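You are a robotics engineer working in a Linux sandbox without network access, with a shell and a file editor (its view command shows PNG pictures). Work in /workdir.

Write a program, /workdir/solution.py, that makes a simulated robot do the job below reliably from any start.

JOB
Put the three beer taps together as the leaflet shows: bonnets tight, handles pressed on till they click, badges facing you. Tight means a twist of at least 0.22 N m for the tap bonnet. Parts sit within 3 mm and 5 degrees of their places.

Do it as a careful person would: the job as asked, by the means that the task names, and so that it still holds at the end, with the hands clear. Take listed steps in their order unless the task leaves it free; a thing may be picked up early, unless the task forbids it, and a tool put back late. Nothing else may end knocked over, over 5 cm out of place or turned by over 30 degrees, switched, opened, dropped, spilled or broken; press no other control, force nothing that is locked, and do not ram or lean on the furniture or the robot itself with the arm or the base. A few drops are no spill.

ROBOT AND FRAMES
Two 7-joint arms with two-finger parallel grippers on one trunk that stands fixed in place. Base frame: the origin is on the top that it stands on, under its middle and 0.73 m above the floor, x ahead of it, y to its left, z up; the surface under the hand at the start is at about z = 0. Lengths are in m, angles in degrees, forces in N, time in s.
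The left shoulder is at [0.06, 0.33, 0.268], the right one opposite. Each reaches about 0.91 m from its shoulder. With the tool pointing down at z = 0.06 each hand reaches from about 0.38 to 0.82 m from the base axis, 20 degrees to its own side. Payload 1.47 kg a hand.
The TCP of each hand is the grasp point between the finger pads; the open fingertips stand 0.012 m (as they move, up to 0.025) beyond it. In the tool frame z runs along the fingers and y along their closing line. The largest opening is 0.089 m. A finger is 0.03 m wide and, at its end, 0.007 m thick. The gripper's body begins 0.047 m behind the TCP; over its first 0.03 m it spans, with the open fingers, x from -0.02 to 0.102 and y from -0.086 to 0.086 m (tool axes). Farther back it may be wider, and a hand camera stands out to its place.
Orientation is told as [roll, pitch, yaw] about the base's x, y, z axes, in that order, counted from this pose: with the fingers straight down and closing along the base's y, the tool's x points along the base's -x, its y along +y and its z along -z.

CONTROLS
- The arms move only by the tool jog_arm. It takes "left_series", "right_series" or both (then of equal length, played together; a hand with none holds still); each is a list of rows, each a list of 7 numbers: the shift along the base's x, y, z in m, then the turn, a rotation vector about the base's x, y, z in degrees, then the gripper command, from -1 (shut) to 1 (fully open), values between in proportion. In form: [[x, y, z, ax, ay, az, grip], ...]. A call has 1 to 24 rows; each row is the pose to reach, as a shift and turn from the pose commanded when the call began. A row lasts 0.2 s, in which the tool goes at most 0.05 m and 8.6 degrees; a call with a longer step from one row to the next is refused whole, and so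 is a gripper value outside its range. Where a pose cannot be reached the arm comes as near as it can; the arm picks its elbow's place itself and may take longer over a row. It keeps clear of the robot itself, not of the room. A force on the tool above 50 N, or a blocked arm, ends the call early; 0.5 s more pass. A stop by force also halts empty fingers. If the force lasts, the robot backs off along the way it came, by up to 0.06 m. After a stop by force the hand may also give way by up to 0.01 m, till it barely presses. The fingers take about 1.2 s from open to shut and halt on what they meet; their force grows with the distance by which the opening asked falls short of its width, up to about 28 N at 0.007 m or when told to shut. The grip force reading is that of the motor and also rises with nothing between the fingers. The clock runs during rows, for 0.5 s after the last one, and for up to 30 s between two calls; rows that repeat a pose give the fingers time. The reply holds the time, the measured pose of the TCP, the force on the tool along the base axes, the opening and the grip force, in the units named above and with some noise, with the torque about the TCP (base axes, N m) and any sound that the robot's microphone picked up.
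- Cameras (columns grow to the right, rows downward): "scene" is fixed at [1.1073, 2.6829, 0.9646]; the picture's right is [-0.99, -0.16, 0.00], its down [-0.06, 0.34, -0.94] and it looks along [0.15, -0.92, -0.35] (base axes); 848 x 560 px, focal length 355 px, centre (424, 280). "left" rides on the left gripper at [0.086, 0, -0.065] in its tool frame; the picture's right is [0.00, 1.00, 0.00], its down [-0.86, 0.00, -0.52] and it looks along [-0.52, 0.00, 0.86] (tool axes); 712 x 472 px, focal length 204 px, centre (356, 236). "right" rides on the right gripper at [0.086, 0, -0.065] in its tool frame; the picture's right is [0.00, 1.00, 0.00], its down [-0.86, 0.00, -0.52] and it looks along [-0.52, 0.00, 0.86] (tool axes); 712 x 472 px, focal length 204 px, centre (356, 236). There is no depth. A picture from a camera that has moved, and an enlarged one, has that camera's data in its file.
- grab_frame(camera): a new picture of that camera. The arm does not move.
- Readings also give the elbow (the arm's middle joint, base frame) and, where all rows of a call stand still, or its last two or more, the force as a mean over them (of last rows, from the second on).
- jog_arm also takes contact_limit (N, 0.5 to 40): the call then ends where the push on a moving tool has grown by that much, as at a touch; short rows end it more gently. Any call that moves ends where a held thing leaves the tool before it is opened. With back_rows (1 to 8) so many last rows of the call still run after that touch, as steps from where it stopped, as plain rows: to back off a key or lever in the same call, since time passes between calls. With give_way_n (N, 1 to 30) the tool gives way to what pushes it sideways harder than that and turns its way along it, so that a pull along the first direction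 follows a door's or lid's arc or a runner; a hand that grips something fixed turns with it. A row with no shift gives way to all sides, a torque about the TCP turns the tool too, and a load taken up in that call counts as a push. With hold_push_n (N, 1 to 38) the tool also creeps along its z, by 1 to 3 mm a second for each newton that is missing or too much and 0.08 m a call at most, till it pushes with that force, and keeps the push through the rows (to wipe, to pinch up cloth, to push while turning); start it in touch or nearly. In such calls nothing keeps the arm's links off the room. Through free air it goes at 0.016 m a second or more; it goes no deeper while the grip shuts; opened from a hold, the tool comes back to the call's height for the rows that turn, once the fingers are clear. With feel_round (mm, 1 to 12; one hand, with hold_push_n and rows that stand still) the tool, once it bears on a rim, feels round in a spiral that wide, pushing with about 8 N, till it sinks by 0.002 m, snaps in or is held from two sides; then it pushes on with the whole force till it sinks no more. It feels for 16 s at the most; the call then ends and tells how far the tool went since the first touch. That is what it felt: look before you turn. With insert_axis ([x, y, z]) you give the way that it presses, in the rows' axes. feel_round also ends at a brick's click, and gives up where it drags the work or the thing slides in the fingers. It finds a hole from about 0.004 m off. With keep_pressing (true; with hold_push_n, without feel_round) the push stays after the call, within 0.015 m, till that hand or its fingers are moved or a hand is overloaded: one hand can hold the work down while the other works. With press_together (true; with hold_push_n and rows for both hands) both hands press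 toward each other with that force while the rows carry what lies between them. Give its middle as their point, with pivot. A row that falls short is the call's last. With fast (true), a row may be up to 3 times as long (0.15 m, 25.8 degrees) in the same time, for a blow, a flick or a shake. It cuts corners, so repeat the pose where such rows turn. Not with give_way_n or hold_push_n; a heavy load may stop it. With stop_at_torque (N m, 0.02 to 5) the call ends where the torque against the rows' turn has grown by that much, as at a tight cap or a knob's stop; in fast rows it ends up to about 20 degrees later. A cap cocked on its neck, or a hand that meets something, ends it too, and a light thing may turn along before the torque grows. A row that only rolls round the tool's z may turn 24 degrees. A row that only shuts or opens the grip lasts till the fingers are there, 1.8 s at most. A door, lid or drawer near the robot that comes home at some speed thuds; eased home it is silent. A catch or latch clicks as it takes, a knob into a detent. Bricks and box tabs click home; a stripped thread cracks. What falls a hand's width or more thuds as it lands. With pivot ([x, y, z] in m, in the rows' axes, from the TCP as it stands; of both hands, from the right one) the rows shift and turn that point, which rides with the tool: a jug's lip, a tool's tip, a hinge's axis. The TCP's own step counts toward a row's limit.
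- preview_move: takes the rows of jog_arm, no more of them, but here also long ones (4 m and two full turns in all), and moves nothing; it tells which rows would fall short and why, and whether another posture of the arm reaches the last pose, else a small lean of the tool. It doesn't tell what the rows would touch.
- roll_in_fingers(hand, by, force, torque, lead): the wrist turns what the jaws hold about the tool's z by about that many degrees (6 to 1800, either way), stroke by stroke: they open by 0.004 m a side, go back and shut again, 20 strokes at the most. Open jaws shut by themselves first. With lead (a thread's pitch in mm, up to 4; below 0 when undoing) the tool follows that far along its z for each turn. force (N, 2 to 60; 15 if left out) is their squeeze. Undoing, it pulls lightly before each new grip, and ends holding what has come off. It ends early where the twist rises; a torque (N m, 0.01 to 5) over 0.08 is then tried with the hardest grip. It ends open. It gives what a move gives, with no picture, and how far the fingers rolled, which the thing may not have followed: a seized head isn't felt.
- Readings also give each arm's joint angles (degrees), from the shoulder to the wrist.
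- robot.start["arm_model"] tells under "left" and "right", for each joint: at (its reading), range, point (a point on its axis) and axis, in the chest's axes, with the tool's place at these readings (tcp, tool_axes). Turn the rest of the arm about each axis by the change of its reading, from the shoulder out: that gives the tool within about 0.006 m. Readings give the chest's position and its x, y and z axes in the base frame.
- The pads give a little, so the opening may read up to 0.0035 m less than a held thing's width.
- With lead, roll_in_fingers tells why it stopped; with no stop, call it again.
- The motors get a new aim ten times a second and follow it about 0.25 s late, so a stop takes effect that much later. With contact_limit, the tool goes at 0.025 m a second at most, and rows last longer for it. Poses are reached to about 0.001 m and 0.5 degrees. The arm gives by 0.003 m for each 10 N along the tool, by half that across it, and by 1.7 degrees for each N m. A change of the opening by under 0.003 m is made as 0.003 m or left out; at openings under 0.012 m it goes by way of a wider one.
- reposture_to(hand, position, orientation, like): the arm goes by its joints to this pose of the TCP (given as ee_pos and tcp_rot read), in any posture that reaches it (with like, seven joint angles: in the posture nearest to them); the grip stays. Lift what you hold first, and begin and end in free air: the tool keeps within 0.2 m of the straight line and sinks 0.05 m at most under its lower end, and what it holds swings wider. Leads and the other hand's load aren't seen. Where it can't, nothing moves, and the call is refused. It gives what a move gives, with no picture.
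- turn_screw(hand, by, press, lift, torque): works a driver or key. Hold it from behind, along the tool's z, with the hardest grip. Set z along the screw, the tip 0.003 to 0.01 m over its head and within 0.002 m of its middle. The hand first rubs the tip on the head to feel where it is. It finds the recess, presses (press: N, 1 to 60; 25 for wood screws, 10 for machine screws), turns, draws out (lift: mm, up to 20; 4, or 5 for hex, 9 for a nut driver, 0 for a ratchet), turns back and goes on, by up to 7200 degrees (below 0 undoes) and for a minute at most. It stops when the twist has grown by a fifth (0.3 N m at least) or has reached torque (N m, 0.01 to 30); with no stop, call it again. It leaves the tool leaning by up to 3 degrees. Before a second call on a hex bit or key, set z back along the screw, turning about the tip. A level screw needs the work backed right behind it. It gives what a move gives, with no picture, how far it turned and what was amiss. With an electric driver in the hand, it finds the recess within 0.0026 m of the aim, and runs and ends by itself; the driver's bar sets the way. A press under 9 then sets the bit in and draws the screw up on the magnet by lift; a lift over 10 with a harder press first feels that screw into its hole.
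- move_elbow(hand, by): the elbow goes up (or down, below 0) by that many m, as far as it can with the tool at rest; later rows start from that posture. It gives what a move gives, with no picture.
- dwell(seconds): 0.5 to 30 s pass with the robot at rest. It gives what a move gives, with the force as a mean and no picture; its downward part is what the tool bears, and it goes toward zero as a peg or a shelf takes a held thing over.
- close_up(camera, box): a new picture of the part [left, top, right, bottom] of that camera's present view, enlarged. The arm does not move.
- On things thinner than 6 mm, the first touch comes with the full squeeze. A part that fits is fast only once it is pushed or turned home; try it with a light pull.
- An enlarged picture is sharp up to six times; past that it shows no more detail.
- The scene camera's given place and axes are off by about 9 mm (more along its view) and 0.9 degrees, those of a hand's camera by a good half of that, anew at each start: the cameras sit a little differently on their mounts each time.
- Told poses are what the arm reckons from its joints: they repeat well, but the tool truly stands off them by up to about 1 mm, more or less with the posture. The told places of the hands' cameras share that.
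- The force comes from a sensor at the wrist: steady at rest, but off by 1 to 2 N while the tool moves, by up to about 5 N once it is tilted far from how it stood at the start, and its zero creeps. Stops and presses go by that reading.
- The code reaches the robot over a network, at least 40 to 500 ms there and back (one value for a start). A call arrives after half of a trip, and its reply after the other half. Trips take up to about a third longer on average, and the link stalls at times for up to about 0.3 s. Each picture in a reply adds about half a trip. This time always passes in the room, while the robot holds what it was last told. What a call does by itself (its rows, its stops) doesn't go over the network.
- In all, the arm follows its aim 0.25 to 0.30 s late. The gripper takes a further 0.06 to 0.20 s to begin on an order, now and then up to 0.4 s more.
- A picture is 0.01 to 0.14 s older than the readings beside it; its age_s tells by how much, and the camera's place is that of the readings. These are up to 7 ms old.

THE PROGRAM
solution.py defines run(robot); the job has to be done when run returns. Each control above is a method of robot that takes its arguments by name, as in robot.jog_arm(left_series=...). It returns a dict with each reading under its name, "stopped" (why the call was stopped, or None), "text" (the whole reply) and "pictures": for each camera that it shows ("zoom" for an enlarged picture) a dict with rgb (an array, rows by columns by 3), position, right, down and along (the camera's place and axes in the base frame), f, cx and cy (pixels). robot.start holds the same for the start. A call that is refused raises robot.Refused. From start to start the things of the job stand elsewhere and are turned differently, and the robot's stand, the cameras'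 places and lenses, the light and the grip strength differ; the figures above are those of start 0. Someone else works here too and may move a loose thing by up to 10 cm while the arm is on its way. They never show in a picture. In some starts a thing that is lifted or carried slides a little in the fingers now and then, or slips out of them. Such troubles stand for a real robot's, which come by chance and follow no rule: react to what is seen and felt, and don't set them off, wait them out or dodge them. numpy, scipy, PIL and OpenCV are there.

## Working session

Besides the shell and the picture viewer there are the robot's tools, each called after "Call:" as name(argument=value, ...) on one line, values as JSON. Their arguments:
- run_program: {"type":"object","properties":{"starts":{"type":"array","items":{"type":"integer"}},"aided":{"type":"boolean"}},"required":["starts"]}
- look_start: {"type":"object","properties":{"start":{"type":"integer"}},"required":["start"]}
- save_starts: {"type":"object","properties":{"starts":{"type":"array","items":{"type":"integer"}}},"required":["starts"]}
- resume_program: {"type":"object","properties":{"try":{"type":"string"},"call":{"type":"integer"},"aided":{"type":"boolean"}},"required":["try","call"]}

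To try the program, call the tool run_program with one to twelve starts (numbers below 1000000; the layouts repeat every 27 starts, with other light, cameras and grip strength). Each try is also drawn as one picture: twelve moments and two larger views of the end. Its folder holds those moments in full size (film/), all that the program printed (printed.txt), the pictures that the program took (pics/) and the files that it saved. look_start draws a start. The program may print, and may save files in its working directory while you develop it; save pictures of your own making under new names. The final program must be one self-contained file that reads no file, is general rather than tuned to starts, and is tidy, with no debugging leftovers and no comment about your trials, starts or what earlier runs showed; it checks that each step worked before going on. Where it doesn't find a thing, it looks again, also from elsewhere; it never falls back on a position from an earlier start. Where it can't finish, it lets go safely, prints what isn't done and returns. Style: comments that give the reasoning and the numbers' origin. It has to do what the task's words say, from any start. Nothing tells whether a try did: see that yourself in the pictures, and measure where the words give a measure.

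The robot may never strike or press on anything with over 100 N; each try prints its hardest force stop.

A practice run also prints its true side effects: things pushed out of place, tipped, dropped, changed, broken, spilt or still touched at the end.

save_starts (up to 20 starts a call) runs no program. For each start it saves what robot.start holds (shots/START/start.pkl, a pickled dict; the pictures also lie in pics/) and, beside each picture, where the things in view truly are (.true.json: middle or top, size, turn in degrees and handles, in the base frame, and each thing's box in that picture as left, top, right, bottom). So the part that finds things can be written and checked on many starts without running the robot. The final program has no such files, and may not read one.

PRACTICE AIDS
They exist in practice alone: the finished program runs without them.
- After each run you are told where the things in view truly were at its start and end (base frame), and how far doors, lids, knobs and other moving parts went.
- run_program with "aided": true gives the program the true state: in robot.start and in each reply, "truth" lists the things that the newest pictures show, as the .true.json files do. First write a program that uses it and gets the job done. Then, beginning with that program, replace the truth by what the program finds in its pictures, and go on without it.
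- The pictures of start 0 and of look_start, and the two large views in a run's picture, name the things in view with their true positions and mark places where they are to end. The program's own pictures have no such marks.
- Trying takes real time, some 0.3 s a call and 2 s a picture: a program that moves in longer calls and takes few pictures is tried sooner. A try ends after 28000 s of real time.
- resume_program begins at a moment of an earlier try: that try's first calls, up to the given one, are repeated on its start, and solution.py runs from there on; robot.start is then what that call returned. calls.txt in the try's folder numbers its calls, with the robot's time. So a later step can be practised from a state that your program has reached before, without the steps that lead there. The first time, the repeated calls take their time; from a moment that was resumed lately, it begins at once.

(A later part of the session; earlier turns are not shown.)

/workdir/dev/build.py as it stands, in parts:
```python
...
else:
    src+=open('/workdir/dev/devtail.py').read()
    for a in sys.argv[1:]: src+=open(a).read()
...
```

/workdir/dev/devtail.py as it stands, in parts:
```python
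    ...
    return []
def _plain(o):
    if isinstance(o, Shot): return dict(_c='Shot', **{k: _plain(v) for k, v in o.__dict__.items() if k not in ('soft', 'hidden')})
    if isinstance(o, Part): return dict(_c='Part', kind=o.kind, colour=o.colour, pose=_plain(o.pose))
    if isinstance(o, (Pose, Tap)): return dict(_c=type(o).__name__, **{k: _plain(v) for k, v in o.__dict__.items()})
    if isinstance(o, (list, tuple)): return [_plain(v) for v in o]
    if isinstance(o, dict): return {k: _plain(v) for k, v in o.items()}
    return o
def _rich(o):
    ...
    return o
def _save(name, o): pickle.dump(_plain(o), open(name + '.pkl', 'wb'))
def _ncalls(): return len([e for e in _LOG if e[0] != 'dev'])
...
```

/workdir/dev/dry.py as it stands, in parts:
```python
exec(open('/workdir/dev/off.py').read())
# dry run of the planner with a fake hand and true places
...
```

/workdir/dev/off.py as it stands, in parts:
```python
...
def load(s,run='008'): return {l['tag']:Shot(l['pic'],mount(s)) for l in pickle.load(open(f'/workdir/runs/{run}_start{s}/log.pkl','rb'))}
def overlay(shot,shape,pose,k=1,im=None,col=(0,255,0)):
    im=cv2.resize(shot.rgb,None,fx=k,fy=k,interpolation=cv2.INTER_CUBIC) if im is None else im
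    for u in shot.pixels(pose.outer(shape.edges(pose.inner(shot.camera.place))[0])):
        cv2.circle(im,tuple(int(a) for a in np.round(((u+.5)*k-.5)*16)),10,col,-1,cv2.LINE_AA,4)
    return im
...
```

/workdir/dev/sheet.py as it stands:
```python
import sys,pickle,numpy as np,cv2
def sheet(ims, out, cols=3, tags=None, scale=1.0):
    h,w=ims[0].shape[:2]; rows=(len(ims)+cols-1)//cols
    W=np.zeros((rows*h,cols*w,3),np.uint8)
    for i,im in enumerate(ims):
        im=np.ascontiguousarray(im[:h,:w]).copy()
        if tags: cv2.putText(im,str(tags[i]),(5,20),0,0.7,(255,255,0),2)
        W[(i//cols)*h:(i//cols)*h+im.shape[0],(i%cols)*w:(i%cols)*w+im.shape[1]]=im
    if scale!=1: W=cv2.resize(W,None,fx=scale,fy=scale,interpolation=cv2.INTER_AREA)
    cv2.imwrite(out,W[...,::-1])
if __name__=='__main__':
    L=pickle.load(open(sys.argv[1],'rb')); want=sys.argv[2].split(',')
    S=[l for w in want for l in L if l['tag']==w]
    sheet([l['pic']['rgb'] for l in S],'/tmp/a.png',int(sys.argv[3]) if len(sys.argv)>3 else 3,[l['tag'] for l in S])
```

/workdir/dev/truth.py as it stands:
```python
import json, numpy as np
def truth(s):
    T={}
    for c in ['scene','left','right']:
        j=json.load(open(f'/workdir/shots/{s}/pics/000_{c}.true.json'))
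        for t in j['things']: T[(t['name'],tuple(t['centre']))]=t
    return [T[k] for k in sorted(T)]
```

```bash
cd /workdir; cat runs/028_start15/printed.txt | cut -c1-260 | head -120
```

```text
mount [-1.11  0.45 -2.18] [-0.12  0.05 -0.05]
mount [-1.39  1.16 -2.16] [-0.01  0.07 -0.05]
tap [259.76 549.8  105.81] [190.03 549.71 116.21]
tap [259.89 639.9  105.83] [190.04 640.02 116.89]
tap [259.88 730.14 105.63] [189.96 729.91 116.91]
stock 18 [('pis', 169, 326, 8), ('pis', 175, 436, 8), ('pis', 173, 381, 8), ('sea', 238, 378, 8), ('sea', 241, 433, 8), ('sea', 235, 323, 8), ('bon', 303, 435, 8), ('bon', 297, 314, 8), ('bon', 300, 374, 8), ('col', 277, 859, 8), ('col', 267, 913, 8), ('col', 
colours ('teal', 'orange', 'purple')
===== piston left 67.4
located piston None [176.62 436.97   9.21] moved [0.69 0.33 0.93] 0.94
last look piston [-0.1  -0.17  0.  ] 0.97
grip piston yaw -152 lean 15 0.0087 26.0 [ 0.4  0.2 -0.1] [-52.1, -41.3, 16.8, 175.5, 8.9, 59.5, -18.7]
   HEARD ['heard: thud']
piston of the left tap: the part left the fingers
     at [259.5 550.  197.9] 0.0 call 52
     truth tap piston [0.171, 0.327, 0.047] tilt 0 yaw 87.0
     truth tap piston [0.174, 0.382, 0.047] tilt 0 yaw 87.0
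     truth tap piston [0.263, 0.531, 0.031] tilt 75 yaw -79.0
===== piston left 93.2
check stem [-0.01  0.41  6.2 ] tilt 0.0 0.33
check stem [ 1.36 -0.09 10.69] tilt 0.0 0.26
===== piston left 101.3
   spot [288. 536.  14.] 54.6
   ELBOW [0.101, 0.176, 0.5191] [0.3213, 0.4996, 0.1127] [-87.0, -35.1, 67.5, 153.2, 17.1, 49.5, 94.5]
   fallen [('3.84', '0.74', 89, -1), ('3.81', '0.74', 89, -1), ('2.07', '0.40', 90, 4), ('1.90', '0.37', 91, -8), ('1.67', '0.32', 87, 2), ('1.60', '0.31', 90, -15), ('1.58', '0.31', 94, 8), ('1.58', '0.30', 89, -3), ('1.53', '0.29', 89, 13), ('1.52', '0.29', 
identify piston [288. 536.  14.] [261.33 534.81  24.01] tilt 90 head -2 support 0.74 colour 1.00 4
     truth [0.262, 0.535, 0.023] tilt 89 yaw -92.0
piston of the left tap: the fallen piston cannot be reached
     at [305.  517.5 121. ] 0.0888 call 105
     truth tap piston [0.171, 0.327, 0.047] tilt 0 yaw 87.0
     truth tap piston [0.174, 0.382, 0.047] tilt 0 yaw 87.0
     truth tap piston [0.262, 0.535, 0.023] tilt 89 yaw -92.0
     truth piston board [0.239, 0.378, 0.009] tilt 0 yaw 87.0
===== piston left 179.7
piston of the left tap: the fallen piston cannot be reached
     at [305.6 516.5 161.4] 0.03 call 109
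     truth tap piston [0.171, 0.327, 0.047] tilt 0 yaw 87.0
     truth tap piston [0.174, 0.382, 0.047] tilt 0 yaw 87.0
     truth tap piston [0.262, 0.535, 0.023] tilt 89 yaw -92.0
===== piston left 186.4
piston of the left tap: the fallen piston cannot be reached
     at [305.7 516.6 201.5] 0.03 call 113
     truth tap piston [0.171, 0.327, 0.047] tilt 0 yaw 87.0
     truth tap piston [0.174, 0.382, 0.047] tilt 0 yaw 87.0
     truth tap piston [0.262, 0.535, 0.023] tilt 89 yaw -92.0
===== piston left 193.0
piston of the left tap: the fallen piston cannot be reached
     at [304.9 516.8 241.2] 0.03 call 117
     truth tap piston [0.171, 0.327, 0.047] tilt 0 yaw 87.0
     truth tap piston [0.174, 0.382, 0.047] tilt 0 yaw 87.0
     truth tap piston [0.262, 0.535, 0.023] tilt 89 yaw -92.0
===== piston left 199.0
piston of the left tap: the fallen piston cannot be reached
     at [305.2 516.4 269.9] 0.03 call 121
     truth tap piston [0.171, 0.327, 0.047] tilt 0 yaw 87.0
     truth tap piston [0.174, 0.382, 0.047] tilt 0 yaw 87.0
     truth tap piston [0.262, 0.535, 0.023] tilt 89 yaw -92.0
===== piston left 204.0
piston of the left tap: the fallen piston cannot be reached
     at [305.2 516.4 269.8] 0.03 call 125
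     truth tap piston [0.171, 0.327, 0.047] tilt 0 yaw 87.0
     truth tap piston [0.174, 0.382, 0.047] tilt 0 yaw 87.0
     truth tap piston [0.262, 0.535, 0.023] tilt 89 yaw -92.0
===== piston left 208.9
piston of the left tap: the fallen piston cannot be reached
     at [305.1 516.5 270.9] 0.03 call 129
     truth tap piston [0.171, 0.327, 0.047] tilt 0 yaw 87.0
     truth tap piston [0.174, 0.382, 0.047] tilt 0 yaw 87.0
     truth tap piston [0.262, 0.535, 0.023] tilt 89 yaw -92.0
===== piston middle 213.8
piston of the middle tap: the fallen piston cannot be reached
     at [305.1 516.5 270.8] 0.03 call 133
     truth tap piston [0.171, 0.327, 0.047] tilt 0 yaw 87.0
     truth tap piston [0.174, 0.382, 0.047] tilt 0 yaw 87.0
     truth tap piston [0.262, 0.535, 0.023] tilt 89 yaw -92.0
===== piston middle 218.9
piston of the middle tap: the fallen piston cannot be reached
     at [305.1 516.5 270.7] 0.03 call 137
     truth tap piston [0.171, 0.327, 0.047] tilt 0 yaw 87.0
     truth tap piston [0.174, 0.382, 0.047] tilt 0 yaw 87.0
     truth tap piston [0.262, 0.535, 0.023] tilt 89 yaw -92.0
===== piston middle 224.0
piston of the middle tap: the fallen piston cannot be reached
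     at [305.1 516.4 270.7] 0.03 call 141
     truth tap piston [0.171, 0.327, 0.047] tilt 0 yaw 87.0
     truth tap piston [0.174, 0.382, 0.047] tilt 0 yaw 87.0
     truth tap piston [0.262, 0.535, 0.023] tilt 89 yaw -92.0
===== piston middle 228.8
piston of the middle tap: the fallen piston cannot be reached
     at [305.  516.4 270.6] 0.03 call 145
     truth tap piston [0.171, 0.327, 0.047] tilt 0 yaw 87.0
     truth tap piston [0.174, 0.382, 0.047] tilt 0 yaw 87.0
     truth tap piston [0.262, 0.535, 0.023] tilt 89 yaw -92.0
===== piston middle 233.8
piston of the middle tap: the fallen piston cannot be reached
     at [305.  516.4 270.5] 0.03 call 149
     truth tap piston [0.171, 0.327, 0.047] tilt 0 yaw 87.0
     truth tap piston [0.174, 0.382, 0.047] tilt 0 yaw 87.0
     truth tap piston [0.262, 0.535, 0.023] tilt 89 yaw -92.0
===== piston middle 238.9
piston of the middle tap: the fallen piston cannot be reached
     at [305.1 516.6 270.5] 0.03 call 153
     truth tap piston [0.171, 0.327, 0.047] tilt 0 yaw 87.0
     truth tap piston [0.174, 0.382, 0.047] tilt 0 yaw 87.0
     truth tap piston [0.262, 0.535, 0.023] tilt 89 yaw -92.0
===== piston middle 244.0
piston of the middle tap: the fallen piston cannot be reached
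     at [305.1 516.6 270.4] 0.03 call 157
     truth tap piston [0.171, 0.327, 0.047] tilt 0 yaw 87.0
     truth tap piston [0.174, 0.382, 0.047] tilt 0 yaw 87.0
     truth tap piston [0.262, 0.535, 0.023] tilt 89 yaw -92.0
===== piston middle 249.0
piston of the middle tap: the fallen piston cannot be reached
     at [305.2 516.7 270.2] 0.03 call 161
     truth tap piston [0.171, 0.327, 0.047] tilt 0 yaw 87.0
     truth tap piston [0.174, 0.382, 0.047] tilt 0 yaw 87.0
     truth tap piston [0.262, 0.535, 0.023] tilt 89 yaw -92.0
===== piston middle 253.9
piston of the middle tap: the fallen piston cannot be reached
     at [305.2 516.7 270.2] 0.03 call 165
     truth tap piston [0.171, 0.327, 0.047] tilt 0 yaw 87.0
```

```bash
cd /workdir; grep -n -v -E "^(located|last look|grip|held|     truth-minus|down|seated|   print)" runs/028_start11/printed.txt | cut -c1-230 | head -190
```

```text
1:mount [-2.89 -2.42  7.89] [ 0.17 -0.08  0.42]
2:mount [-2.69 -1.9   7.43] [ 0.22 -0.07  0.42]
3:tap [259.82 550.14 105.2 ] [190.15 550.37 116.33]
4:tap [260.02 640.26 105.29] [190.15 640.34 116.37]
5:tap [260.06 730.32 105.19] [190.14 730.07 116.29]
6:stock 18 [('pis', 263, 280, 8), ('pis', 227, 384, 8), ('pis', 245, 332, 8), ('sea', 288, 405, 8), ('sea', 306, 353, 8), ('sea', 324, 301, 8), ('bon', 345, 430, 8), ('bon', 365, 373, 8), ('bon', 384, 316, 8), ('col', 324, 823, 8)
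7:colours ('teal', 'orange', 'purple')
8:===== piston left 75.4
16:check stem [ 0.58 -0.09  0.08] tilt 0.0 0.86
17:===== piston middle 140.5
25:check stem [0.01 0.46 0.17] tilt 0.0 0.88
26:===== piston right 204.8
34:check stem [0.06 0.25 0.08] tilt 0.0 0.94
35:===== seal left 277.9
43:check seal [-0.12  0.74 -0.17] tilt 0.0 0.73
44:===== seal middle 325.9
52:check seal [0.41 0.54 0.15] tilt 0.0 0.78
53:===== seal right 374.8
61:check seal [0.25 0.47 0.25] tilt 0.0 0.75
62:===== bonnet left 435.4
66:bonnet of the left tap: the part left the fingers
67:     at [384.8 317.1  64.7] 0.0027 call 293
68:     truth tap bonnet [0.385, 0.316, 0.019] tilt 0 yaw 106.0
69:     truth tap bonnet [0.366, 0.374, 0.019] tilt 0 yaw 109.0
70:     truth tap bonnet [0.346, 0.431, 0.019] tilt 0 yaw 109.0
71:===== bonnet left 470.1
72:   spot [240. 284.  14.] 47.1
73:   fallen [('1.64', '0.40', 84, 18), ('1.53', '0.34', 85, 18), ('0.98', '0.21', 88, 104), ('0.90', '0.20', 94, 100), ('0.88', '0.19', 87, 105), ('0.88', '0.19', 93, -118), ('0.75', '0.15', 166, -83), ('0.75', '0.16', 94, 172), 
74:identify bonnet [240. 284.  14.] [239.37 284.5   17.53] tilt 85 head 19 support 0.40 colour 1.00 4
75:   spot [218. 342.  14.] 38.9
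76:   fallen [('1.54', '0.37', 80, 18), ('1.53', '0.34', 80, 18), ('1.34', '0.30', 80, 19), ('0.78', '0.16', 89, -122), ('0.72', '0.15', 86, -98), ('0.67', '0.15', 104, 32), ('0.63', '0.14', 82, 17), ('0.60', '0.13', 99, -164), ('
77:identify bonnet [218. 342.  14.] [219.3  339.62  19.7 ] tilt 80 head 19 support 0.37 colour 1.00 4
78:   spot [258. 328.  14.] 33.6
79:   fallen [('1.07', '0.22', 88, -125), ('1.00', '0.21', 89, -177), ('0.98', '0.22', 84, -117), ('0.97', '0.21', 91, -114), ('0.97', '0.19', 165, 92), ('0.87', '0.19', 89, 113), ('0.86', '0.18', 90, -170), ('0.75', '0.16', 89, 1
80:identify bonnet [258. 328.  14.] [248.77 333.17  26.38] tilt 89 head -125 support 0.22 colour 1.00 4
81:   spot [306. 362.  14.] 113.9
82:   fallen [('0.76', '0.19', 88, 10), ('0.37', '0.08', 91, -154), ('0.35', '0.07', 84, -156), ('0.35', '0.07', 98, -142), ('0.34', '0.07', 90, -169), ('0.30', '0.07', 93, 15), ('0.30', '0.06', 91, -160), ('0.26', '0.06', 81, 48)
83:identify bonnet [306. 362.  14.] [299.88 354.02  14.41] tilt 89 head 11 support 0.19 colour 1.00 4
84:   spot [324. 310.  14.] 113.4
85:   fallen [('0.42', '0.09', 90, -138), ('0.40', '0.08', 85, -160), ('0.39', '0.09', 95, 176), ('0.36', '0.08', 85, -120), ('0.33', '0.06', 171, -172), ('0.25', '0.05', 159, 128), ('0.24', '0.05', 93, -169), ('0.23', '0.05', 100
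86:identify bonnet [324. 310.  14.] [324.62 289.56  20.11] tilt 91 head -139 support 0.09 colour 1.00 4
87:   spot [290. 412.  14.] 103.4
88:   fallen [('1.28', '0.27', 75, -71), ('1.26', '0.27', 75, -74), ('1.14', '0.24', 76, -71), ('0.93', '0.20', 77, -69), ('0.69', '0.15', 107, 111), ('0.56', '0.12', 86, -78), ('0.52', '0.11', 94, -67), ('0.43', '0.09', 99, -88),
89:identify bonnet [290. 412.  14.] [308.49 433.43  16.  ] tilt 76 head -72 support 0.27 colour 1.00 4
90:   spot [256. 252.  14.] 66.9
91:   ELBOW [-0.0801, 0.4511, 0.501] [0.2537, 0.2456, 0.1239] [38.7, -48.5, -6.9, 172.7, -17.3, 59.1, -68.0]
92:   fallen [('1.35', '0.28', 83, 108), ('0.96', '0.19', 161, -76), ('0.93', '0.20', 89, -131), ('0.88', '0.17', 96, 157), ('0.81', '0.17', 96, 113), ('0.76', '0.16', 86, -139), ('0.69', '0.14', 95, 112), ('0.68', '0.14', 97, 149
93:identify bonnet [256. 252.  14.] [267.56 262.79  18.17] tilt 83 head 109 support 0.28 colour 1.00 4
94:   spot [216. 362.  14.] 49.0
95:   ELBOW [-0.132, 0.218, 0.4658] [0.2103, 0.3869, 0.1211] [-33.4, -58.3, -13.1, 177.1, 6.9, 70.1, 59.2]
96:   fallen [('1.66', '0.37', 88, 18), ('1.61', '0.36', 88, 18), ('0.94', '0.22', 91, -47), ('0.86', '0.18', 94, -152), ('0.85', '0.18', 94, -81), ('0.81', '0.17', 93, -94), ('0.80', '0.18', 91, -169), ('0.72', '0.16', 84, 141), 
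97:identify bonnet [216. 362.  14.] [220.93 341.64  25.19] tilt 89 head 19 support 0.37 colour 1.00 4
98:   spot [240. 328.  14.] 45.9
99:   fallen [('1.49', '0.33', 82, 18), ('0.94', '0.21', 95, 110), ('0.77', '0.15', 166, -84), ('0.75', '0.16', 83, 70), ('0.69', '0.15', 85, -120), ('0.69', '0.14', 87, -134), ('0.66', '0.15', 73, 9), ('0.60', '0.12', 91, -143), 
100:identify bonnet [240. 328.  14.] [228.06 310.34  34.14] tilt 83 head 19 support 0.33 colour 1.00 4
101:   spot [238. 288.  14.] 42.9
102:   spot [236. 528.  14.] 31.1
103:   fallen [('1.61', '0.35', 90, 91), ('1.20', '0.25', 95, 0), ('1.04', '0.25', 88, -91), ('0.83', '0.16', 95, -177), ('0.76', '0.16', 94, -14), ('0.74', '0.16', 89, 160), ('0.73', '0.17', 94, -6), ('0.68', '0.14', 99, 173), ('
104:identify bonnet [236. 528.  14.] [223.35 533.13  32.67] tilt 90 head 91 support 0.35 colour 1.00 4
112:twist 0.34 1076.770081150848 6.0
113:check bonnet [-0.16 -0.32  0.48] tilt 0.0 0.74
114:===== bonnet middle 893.5
121:twist 0.32 1076.5905376427197 12.0
122:check bonnet [-0.29 -0.92  0.28] tilt 0.0 0.75
123:===== bonnet right 1080.0
124:   spot [384. 364.  14.] 67.4
125:   fallen [('1.51', '0.31', 87, -161), ('1.51', '0.31', 87, -161), ('0.53', '0.11', 90, -143), ('0.53', '0.11', 96, -144), ('0.48', '0.10', 102, -125), ('0.45', '0.09', 93, -143), ('0.42', '0.09', 86, -160), ('0.38', '0.08', 9
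126:identify bonnet [384. 364.  14.] [397.63 351.76  17.31] tilt 87 head -161 support 0.31 colour 1.00 4
127:     truth [0.385, 0.316, 0.019] tilt 0 yaw 106.0
128:   spot [362. 418.  14.] 66.8
129:   fallen [('1.85', '0.40', 58, -161), ('1.55', '0.41', 57, -161), ('1.48', '0.39', 57, -160), ('1.30', '0.27', 97, -161), ('0.88', '0.23', 82, 18), ('0.79', '0.20', 82, 17), ('0.73', '0.19', 82, 17), ('0.31', '0.07', 70, -154
130:identify bonnet [362. 418.  14.] [385.4  422.38  31.42] tilt 59 head -162 support 0.40 colour 1.00 4
131:   spot [238. 382.  14.] 28.6
132:   fallen [('1.19', '0.25', 86, 87), ('1.07', '0.23', 88, -95), ('1.07', '0.21', 163, 95), ('1.05', '0.23', 88, 138), ('1.01', '0.22', 88, -86), ('1.01', '0.23', 89, -161), ('0.98', '0.21', 88, -157), ('0.93', '0.19', 87, -145
133:identify bonnet [238. 382.  14.] [231.46 381.26  23.45] tilt 87 head 87 support 0.25 colour 1.00 4
134:   spot [346. 420.  14.] 117.1
135:   fallen [('2.19', '0.47', 62, -160), ('1.14', '0.24', 80, -70), ('1.04', '0.26', 75, 18), ('0.49', '0.11', 65, -70), ('0.38', '0.09', 71, -71), ('0.35', '0.08', 95, -164), ('0.34', '0.08', 96, -165), ('0.30', '0.07', 75, -72
136:identify bonnet [346. 420.  14.] [373.65 440.68  24.37] tilt 63 head -161 support 0.47 colour 1.00 4
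137:turn over bonnet tilt 63 yaw -161 lean 5 -> -22 1 6
140:bonnet of the right tap: the fingers did not close on the bonnet
141:     at [378.6 442.1  85.2] 0.0486 call 666
142:     truth tap bonnet [0.385, 0.316, 0.019] tilt 0 yaw 106.0
143:     truth tap bonnet [0.26, 0.55, 0.107] tilt 0 yaw 141.0
144:     truth tap bonnet [0.26, 0.64, 0.108] tilt 0 yaw 110.0
145:===== bonnet right 1232.3
146:   spot [362. 418.  14.] 69.2
147:   fallen [('1.66', '0.39', 57, -160), ('1.50', '0.39', 57, -161), ('0.86', '0.22', 82, 18), ('0.75', '0.19', 82, 17), ('0.70', '0.18', 82, 17), ('0.61', '0.13', 68, -156), ('0.33', '0.07', 84, -159), ('0.31', '0.07', 94, -159
148:identify bonnet [362. 418.  14.] [381.2  412.49  19.7 ] tilt 58 head -161 support 0.39 colour 1.00 4
149:   spot [382. 362.  14.] 66.4
150:   fallen [('1.54', '0.32', 88, -161), ('1.47', '0.30', 88, -161), ('0.84', '0.22', 54, -162), ('0.70', '0.16', 92, 18), ('0.51', '0.11', 86, -169), ('0.45', '0.10', 91, 69), ('0.40', '0.09', 91, 18), ('0.39', '0.09', 91, 18),
151:identify bonnet [382. 362.  14.] [397.94 350.53  18.83] tilt 88 head -161 support 0.32 colour 1.00 4
152:     truth [0.385, 0.316, 0.019] tilt 0 yaw 106.0
153:   spot [300. 416.  14.] 35.6
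154:   fallen [('1.90', '0.40', 72, -71), ('1.26', '0.27', 75, -72), ('1.24', '0.26', 75, -72), ('1.19', '0.25', 75, -73), ('1.18', '0.25', 75, -71), ('1.16', '0.25', 76, -72), ('0.55', '0.12', 100, -86), ('0.54', '0.12', 83, -75)
155:identify bonnet [300. 416.  14.] [315.85 439.37  23.33] tilt 73 head -71 support 0.40 colour 1.00 4
156:   spot [346. 420.  14.] 113.8
157:   fallen [('1.13', '0.24', 80, -70), ('1.08', '0.27', 75, 19), ('0.99', '0.21', 64, -162), ('0.81', '0.17', 64, -161), ('0.75', '0.16', 82, -73), ('0.74', '0.16', 63, -77), ('0.56', '0.12', 60, -67), ('0.38', '0.08', 87, -160
158:identify bonnet [346. 420.  14.] [330.71 440.18  16.94] tilt 80 head -70 support 0.24 colour 1.00 4
159:   spot [364. 360.  14.] 113.1
160:   fallen [('1.60', '0.36', 60, -160), ('1.28', '0.29', 60, -161), ('0.41', '0.09', 82, -161), ('0.39', '0.09', 91, 134), ('0.39', '0.09', 84, 18), ('0.38', '0.09', 84, 18), ('0.31', '0.06', 172, 112), ('0.29', '0.06', 94, -16
161:identify bonnet [364. 360.  14.] [393.11 374.08  17.84] tilt 61 head -161 support 0.36 colour 1.00 4
162:     truth [0.385, 0.316, 0.019] tilt 0 yaw 106.0
163:   spot [306. 362.  14.] 109.0
164:   fallen [('0.68', '0.17', 87, 13), ('0.49', '0.10', 90, -169), ('0.47', '0.11', 90, -170), ('0.37', '0.08', 100, -134), ('0.36', '0.07', 94, -152), ('0.29', '0.06', 89, -154), ('0.28', '0.06', 77, -154), ('0.27', '0.05', 91,
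165:identify bonnet [306. 362.  14.] [299.9  352.82  13.86] tilt 87 head 14 support 0.17 colour 1.00 4
166:   spot [322. 310.  14.] 103.0
167:   fallen [('0.42', '0.09', 96, 119), ('0.40', '0.08', 89, -138), ('0.39', '0.08', 85, -160), ('0.37', '0.07', 162, 151), ('0.37', '0.08', 98, 62), ('0.36', '0.08', 84, -118), ('0.29', '0.07', 95, 176), ('0.27', '0.05', 100, 1
168:identify bonnet [322. 310.  14.] [337.71 292.3   15.07] tilt 96 head 120 support 0.09 colour 1.00 4
169:     truth [0.385, 0.316, 0.019] tilt 0 yaw 106.0
170:   spot [294. 412.  14.] 102.7
171:   spot [258. 250.  14.] 68.7
172:   fallen [('1.30', '0.27', 82, 108), ('1.00', '0.23', 96, -72), ('0.99', '0.20', 95, 158), ('0.98', '0.19', 167, -101), ('0.84', '0.18', 88, 164), ('0.76', '0.15', 96, 115), ('0.75', '0.15', 89, 120), ('0.71', '0.15', 96, 148
173:identify bonnet [258. 250.  14.] [268.03 262.19  19.47] tilt 82 head 108 support 0.27 colour 1.00 4
174:   spot [240. 328.  14.] 46.5
175:   fallen [('1.50', '0.33', 82, 18), ('0.82', '0.18', 90, 110), ('0.72', '0.15', 84, 169), ('0.68', '0.16', 91, -179), ('0.68', '0.14', 86, -133), ('0.66', '0.14', 93, -117), ('0.62', '0.13', 84, 69), ('0.60', '0.12', 170, 96)
176:identify bonnet [240. 328.  14.] [227.54 310.8   32.77] tilt 83 head 19 support 0.33 colour 1.00 4
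177:   spot [218. 362.  14.] 45.0
178:   fallen [('1.69', '0.38', 88, 19), ('1.58', '0.35', 89, 18), ('0.90', '0.20', 92, -159), ('0.87', '0.19', 89, -168), ('0.84', '0.19', 81, -49), ('0.84', '0.18', 92, -93), ('0.75', '0.17', 87, -123), ('0.70', '0.14', 87, 140)
179:identify bonnet [218. 362.  14.] [220.43 344.48  15.84] tilt 89 head 19 support 0.38 colour 1.00 4
180:stock 10 [('bon', 384, 316, 8)]
183:bonnet of the right tap: the bonnet is no longer where it was
184:     at [383.9 316.3  71.7] 0.0498 call 801
185:     truth tap bonnet [0.35, 0.371, 0.019] tilt 0 yaw 106.0
186:     truth tap bonnet [0.26, 0.55, 0.107] tilt 0 yaw 141.0
187:     truth tap bonnet [0.26, 0.64, 0.108] tilt 0 yaw 110.0
188:===== bonnet right 1515.8
190:stock 10 [('bon', 349, 371, 8)]
198:twist 0.32 1074.9465174859972 12.0
199:check bonnet [-0.07 -0.43  0.37] tilt 0.0 0.64
200:===== collar left 1716.3
208:check collar [ 0.67 -0.16  0.39] tilt 0.0 0.83
209:===== collar middle 1768.2
217:check collar [ 0.75 -0.34  1.48] tilt 0.0 0.77
218:===== collar right 1817.9
226:check collar [0.17 0.45 0.06] tilt 0.0 0.82
227:===== handle left 1869.0
235:check handle [0.16 0.86 0.29] tilt 0.0 0.61
236:===== handle middle 1920.6
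244:check handle [0.01 0.64 0.47] tilt 0.0 0.68
245:===== handle right 1978.5
252:check handle [ 0.45 -0.03  0.68] tilt 0.0 0.77
253:===== badge left 2035.3
262:check badge [-0.72  0.2   0.51] tilt 0.4 0.79
264:===== badge middle 2102.9
273:   HEARD ['heard: thud']
274:check badge [-0.08 -2.75  1.89] tilt 0.5 0.32
275:check badge [ 1.47 -2.16  0.42] tilt 2.0 0.18
276:===== badge middle 2169.6
277:   spot [304. 610.  14.] 156.6
278:   fallen [('3.87', '0.84', 76, -157), ('3.84', '0.84', 78, 143), ('3.84', '0.84', 76, 161), ('3.76', '0.82', 77, 153), ('3.75', '0.82', 79, -137), ('3.75', '0.82', 80, 131), ('3.74', '0.82', 104, 10), ('3.73', '0.81', 88, 95)
279:identify badge [304. 610.  14.] [317.86 605.53  13.48] tilt 76 head -158 support 0.84 colour 0.98 4
280:     truth [0.318, 0.6, 0.013] tilt 75 yaw -102.0
281:badge of the middle tap: the fallen badge cannot be reached
282:     at [343.7 575.4 110.8] 0.0885 call 1224
283:     truth teal badge [0.19, 0.55, 0.14] tilt 0 yaw 90.0
284:     truth orange badge [0.318, 0.6, 0.013] tilt 75 yaw -102.0
285:     truth purple badge [0.385, 0.64, 0.048] tilt 0 yaw 83.0
286:===== badge middle 2250.0
287:badge of the middle tap: the fallen badge cannot be reached
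288:     at [343.9 575.3 150.5] 0.0236 call 1228
289:     truth teal badge [0.19, 0.55, 0.14] tilt 0 yaw 90.0
290:     truth orange badge [0.318, 0.6, 0.013] tilt 75 yaw -102.0
291:     truth purple badge [0.385, 0.64, 0.048] tilt 0 yaw 83.0
292:===== badge middle 2257.9
293:badge of the middle tap: the fallen badge cannot be reached
294:     at [343.7 575.7 191.1] 0.0236 call 1232
295:     truth teal badge [0.19, 0.55, 0.14] tilt 0 yaw 90.0
296:     truth orange badge [0.318, 0.6, 0.013] tilt 75 yaw -102.0
297:     truth purple badge [0.385, 0.64, 0.048] tilt 0 yaw 83.0
298:===== badge middle 2265.1
299:badge of the middle tap: the fallen badge cannot be reached
300:     at [343.9 575.8 230.8] 0.0236 call 1236
301:     truth teal badge [0.19, 0.55, 0.14] tilt 0 yaw 90.0
302:     truth orange badge [0.318, 0.6, 0.013] tilt 75 yaw -102.0
303:     truth purple badge [0.385, 0.64, 0.048] tilt 0 yaw 83.0
304:===== badge middle 2272.2
305:badge of the middle tap: the fallen badge cannot be reached
306:     at [343.7 575.8 270.1] 0.0236 call 1240
307:     truth teal badge [0.19, 0.55, 0.14] tilt 0 yaw 90.0
308:     truth orange badge [0.318, 0.6, 0.013] tilt 75 yaw -102.0
309:     truth purple badge [0.385, 0.64, 0.048] tilt 0 yaw 83.0
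310:===== badge middle 2278.1
311:badge of the middle tap: the fallen badge cannot be reached
312:     at [343.6 575.8 270. ] 0.0236 call 1244
313:     truth teal badge [0.19, 0.55, 0.14] tilt 0 yaw 90.0
314:     truth orange badge [0.318, 0.6, 0.013] tilt 75 yaw -102.0
315:     truth purple badge [0.385, 0.64, 0.048] tilt 0 yaw 83.0
316:===== badge middle 2283.8
317:badge of the middle tap: the fallen badge cannot be reached
318:     at [343.6 575.8 269.9] 0.0236 call 1248
```

```bash
cd /workdir; sed -n 253,276p runs/028_start11/printed.txt | cut -c1-230; sed -n 62,66p runs/028_start11/printed.txt | cut -c1-230;  sed -n 105,122p runs/028_start11/printed.txt | cut -c1-230; grep -h -E "^held|truth-minus" runs/028_start11/printed.txt; cat > /tmp/calls.py <<'EOF'
import pickle,sys,numpy as np
np.set_printoptions(precision=1,suppress=True,linewidth=200)
run=sys.argv[1]; a,b=map(int,sys.argv[2:4])
L=[e for e in pickle.load(open(f'/workdir/runs/{run}/log.pkl','rb')) if e[0]!='dev']
for i,(n,kw,r) in enumerate(L,1):
    if a<=i<=b:
        if 'left_ee_pos' in r: print(i,n,len(kw.get('left_series',[])),{k:v for k,v in kw.items() if 'series' not in k and k not in('position','orientation','like')},r['time'],np.array(r['left_ee_pos'])*1000,r['left_tcp_rot'],r['left_force'],r['left_width'],r['stopped'],[l for l in r['text'].split('\n') if 'heard' in l])
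        else: print(i,n)
EOF
python3 /tmp/calls.py 028_start15 44 53
```

```text
===== badge left 2035.3
located badge teal [395.57 729.59   8.92] moved [-0.22  0.21  0.31] 0.52
   print 60 69.5
last look badge [0.29 0.03 0.  ] 0.68
grip badge yaw -99 lean 0 0.008 26.9 [-0.5  0.3  0.6] [-55.2, 19.8, 5.7, 114.9, -3.2, 45.7, 33.5]
held badge shift [-0.   -0.    0.07] 0.65 False 0.008
     truth-minus-belief [-0.52 -1.65 -1.92] tilt 0
down badge depth 14.7 of 16.6 [-0.1 -0.3  1.7]
seated at [0.75 1.04 1.83] [-2.8 -1.7 20.8] 3
check badge [-0.72  0.2   0.51] tilt 0.4 0.79
   print 60 73.0
===== badge middle 2102.9
located badge orange [368.64 551.38   8.64] moved [-0.03  0.17  0.19] 0.72
   print 60 80.0
last look badge [0.19 0.04 0.  ] 0.65
grip badge yaw -99 lean 0 0.008 28.3 [-0.3  0.4  0.8] [-43.3, -3.7, 7.6, 145.9, 1.3, 38.0, 44.6]
held badge shift [-0.02 -0.    9.74] 0.54 True 0.008
     truth-minus-belief [-0.1   0.61  3.21] tilt 1
down badge depth 3.5 of 16.6 [ 0.  -0.1  1.2]
seated at [ 0.15 -0.05 13.  ] [-1.2 -3.2 21.4] 3
   HEARD ['heard: thud']
check badge [-0.08 -2.75  1.89] tilt 0.5 0.32
check badge [ 1.47 -2.16  0.42] tilt 2.0 0.18
===== badge middle 2169.6
===== bonnet left 435.4
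located bonnet None [384.83 316.57   7.9 ] moved [ 0.02  0.45 -0.31] 0.92
last look bonnet [0.05 0.21 0.  ] 0.92
grip bonnet yaw -212 lean 0 0.0357 27.3 [-0.4  0.3  0.4] [-7.6, -2.6, 10.1, 158.7, 1.8, 23.9, -31.5]
bonnet of the left tap: the part left the fingers
located bonnet None [365.51 373.9    8.17] moved [0.36 0.41 0.05] 0.99
last look bonnet [-0.07  0.14  0.  ] 0.90
grip bonnet yaw -217 lean 0 0.0361 26.9 [-0.3 -0.1  0.1] [-20.8, -5.5, 13.4, 161.8, 2.7, 23.7, -46.7]
held bonnet shift [ 0.42 -0.09 -0.01] 1.00 True 0.0361
     truth-minus-belief [-0.14  0.16 -0.17] tilt 0
down bonnet depth 48.3 of 55.1 [-0.2 -0.2  0.8]
seated at [ 0.78 -0.4   6.78] [-1.7 -1.9  5.4] 0
twist 0.34 1076.770081150848 6.0
check bonnet [-0.16 -0.32  0.48] tilt 0.0 0.74
===== bonnet middle 893.5
located bonnet None [345.74 431.05   8.34] moved [0.19 0.2  0.29] 0.97
last look bonnet [-0.02  0.1   0.  ] 0.90
grip bonnet yaw -176 lean 0 0.035 27.9 [-0.6  0.   0.1] [-21.0, -6.2, 1.7, 162.7, 0.2, 23.7, -15.2]
held bonnet shift [ 0.97  0.01 -0.13] 1.00 True 0.035
down bonnet depth 46.9 of 55.7 [0.1 0.1 0.7]
seated at [0.41 0.22 8.77] [-1.9 -2.3  7.5] 0
twist 0.32 1076.5905376427197 12.0
check bonnet [-0.29 -0.92  0.28] tilt 0.0 0.75
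held piston shift [ 0.72 -0.03 -0.03] 0.92 True 0.0087
     truth-minus-belief [ 0.12 -0.07  0.24] tilt 0
held piston shift [ 1.72 -0.38 -0.61] 0.95 True 0.0087
     truth-minus-belief [-0.26 -0.43 -0.61] tilt 0
held piston shift [ 0.13 -0.22  0.3 ] 0.98 True 0.0087
     truth-minus-belief [-0.15  0.08 -0.92] tilt 0
held seal shift [-0.26  0.21  0.81] 0.95 True 0.0217
     truth-minus-belief [ 0.42 -0.29 -0.25] tilt 0
held seal shift [ 0.01 -0.14  0.31] 0.99 True 0.0213
     truth-minus-belief [0.22 0.1  0.06] tilt 0
held seal shift [ 0.8  -0.14  0.7 ] 1.00 True 0.0213
     truth-minus-belief [ 0.78 -0.08 -0.15] tilt 0
held bonnet shift [ 0.42 -0.09 -0.01] 1.00 True 0.0361
     truth-minus-belief [-0.14  0.16 -0.17] tilt 0
held bonnet shift [ 0.97  0.01 -0.13] 1.00 True 0.035
held bonnet shift [-0.32 -0.36 -0.9 ] 1.00 True 0.0357
     truth-minus-belief [-0.68 -0.54 -0.3 ] tilt 1
held collar shift [-0.6  -0.46  1.81] 0.97 True 0.0194
     truth-minus-belief [ 0.23 -0.62 -0.02] tilt 0
held collar shift [ 0.61 -0.8   1.16] 0.94 True 0.0198
     truth-minus-belief [ 0.34 -0.69  0.51] tilt 0
held collar shift [-1.16 -0.72  0.59] 0.99 True 0.0198
     truth-minus-belief [-0.23 -0.39  0.22] tilt 1
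held handle shift [ 0.   -0.   -1.34] 0.62 False 0.0243
     truth-minus-belief [-0.86  0.49 -0.52] tilt 1
held handle shift [-0.    0.    1.95] 0.56 False 0.0243
     truth-minus-belief [-0.91 -0.4   1.26] tilt 0
held handle shift [ 0.    0.   -0.45] 0.32 False 0.0239
held badge shift [-0.   -0.    0.07] 0.65 False 0.008
     truth-minus-belief [-0.52 -1.65 -1.92] tilt 0
held badge shift [-0.02 -0.    9.74] 0.54 True 0.008
     truth-minus-belief [-0.1   0.61  3.21] tilt 1
held badge shift [ 0.01 -0.    5.06] 0.58 False 0.008
     truth-minus-belief [0.2  0.5  0.38] tilt 0
44 jog_arm 2 {} 76.9 [190.1 444.4 156. ] [0.0, -14.9, -152.4] [0.0, 0.3, -0.2] 0.0297 None []
45 jog_arm 2 {} 78.1 [187.1 442.5 128.2] [0.0, -14.9, -152.5] [0.3, 0.0, -0.1] 0.0297 None []
46 close_up
47 jog_arm 3 {'contact_limit': 4} 81.5 [176.2 436.3  80. ] [0.0, -14.9, -152.5] [0.3, 0.1, -0.2] 0.0297 None []
48 jog_arm 2 {} 82.7 [175.9 436.5  77.7] [0.0, -14.9, -152.4] [0.4, 0.2, -0.2] 0.0297 None []
49 jog_arm 2 {} 83.8 [176.3 437.3  77.9] [0.0, -14.9, -152.4] [0.4, 0.2, -0.1] 0.0087 None []
50 jog_arm 6 {} 85.8 [176.3 436.8 108.4] [0.0, -14.9, -152.4] [0.4, 0.1, -0.7] 0.0087 None []
51 jog_arm 4 {} 87.5 [220.2 477.5 168.5] [0.0, -14.9, -152.5] [0.2, 0.1, -0.5] 0.0087 None []
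52 jog_arm 5 {} 89.0 [259.5 550.  197.9] [0.2, -15.4, 179.8] [0.1, -0.1, -0.2] 0.0 stopped in row 5 (left hand): the held thing left the tool; the commanded pose is now the measured one ['heard: thud']
53 grab_frame
```

View /workdir/runs/028_start15/film.png

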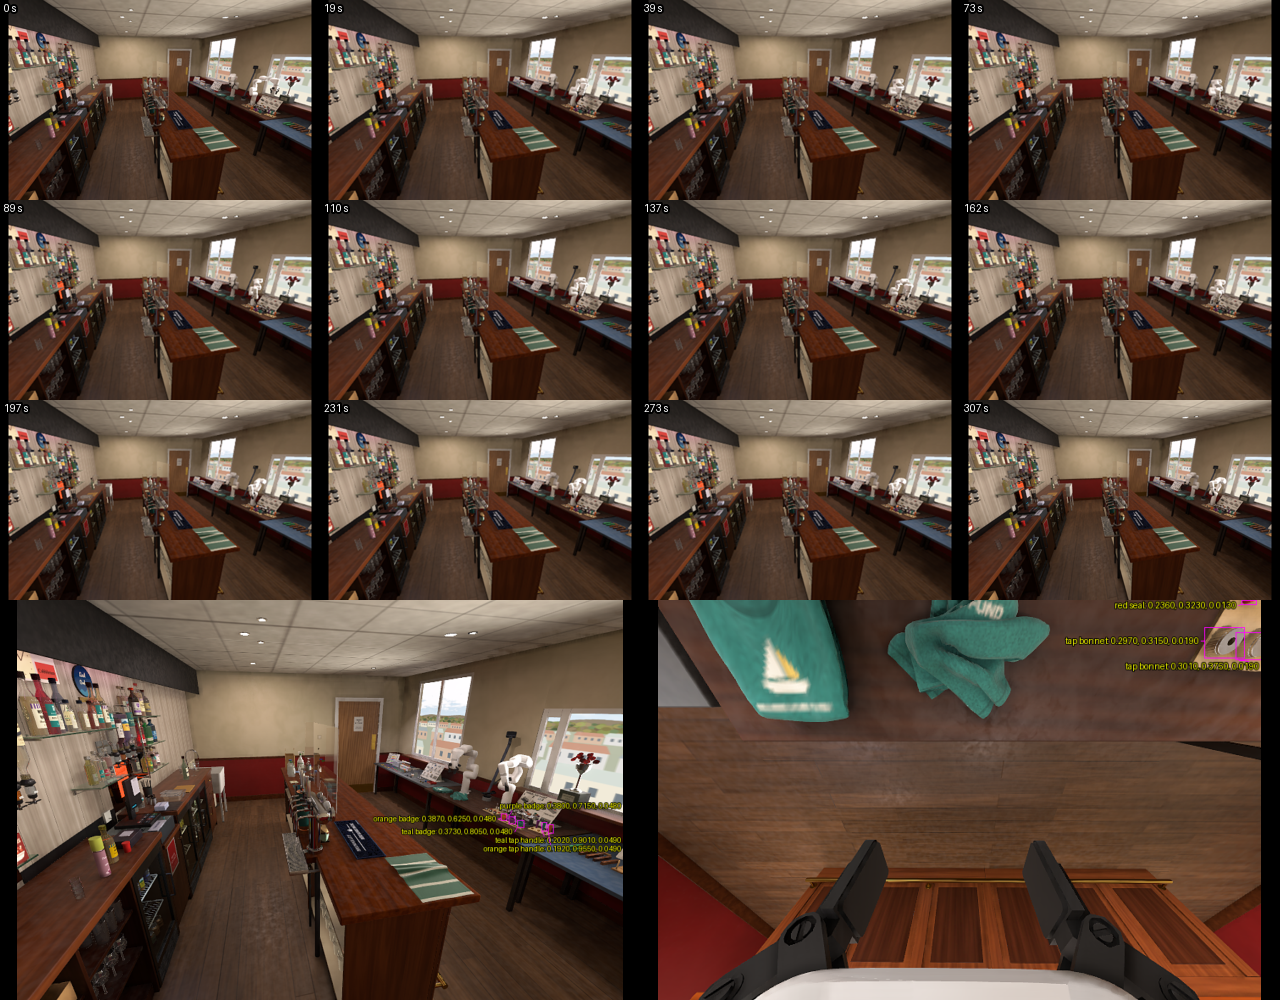

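```bash
cd /workdir; cat > /tmp/v.py <<'EOF'
exec(open('/workdir/dev/off.py').read())
src=open('/workdir/dev/devtail.py').read(); exec(src[src.index('def _plain'):src.index('def _save')])
ims=[]
for run in ('028_start15','028_start11'):
    f=sorted(glob.glob(f'/workdir/runs/{run}/identify*.pkl'),key=lambda f:int(f.split('identify')[1][:-4]))[-1]
    shots,spot,part,near=_rich(pickle.load(open(f,'rb'))); print(near)
    ims+=[overlay(s,part.shape,part.pose) for s in shots]
sheet(ims,'/tmp/a.png',4,scale=0.65)
EOF
python3 /tmp/v.py
```

```text
[{'name': 'tap piston', 'centre': [0.262, 0.535, 0.023], 'size': [0.016, 0.016, 0.077], 'yaw': -92.0, 'tilt': 89, 'foot_top_z': [0.013, 0.033]}]
[{'name': 'orange badge', 'centre': [0.318, 0.6, 0.013], 'size': [0.06, 0.008, 0.079], 'yaw': -102.0, 'tilt': 75, 'foot_top_z': [-0.002, 0.028]}]
```

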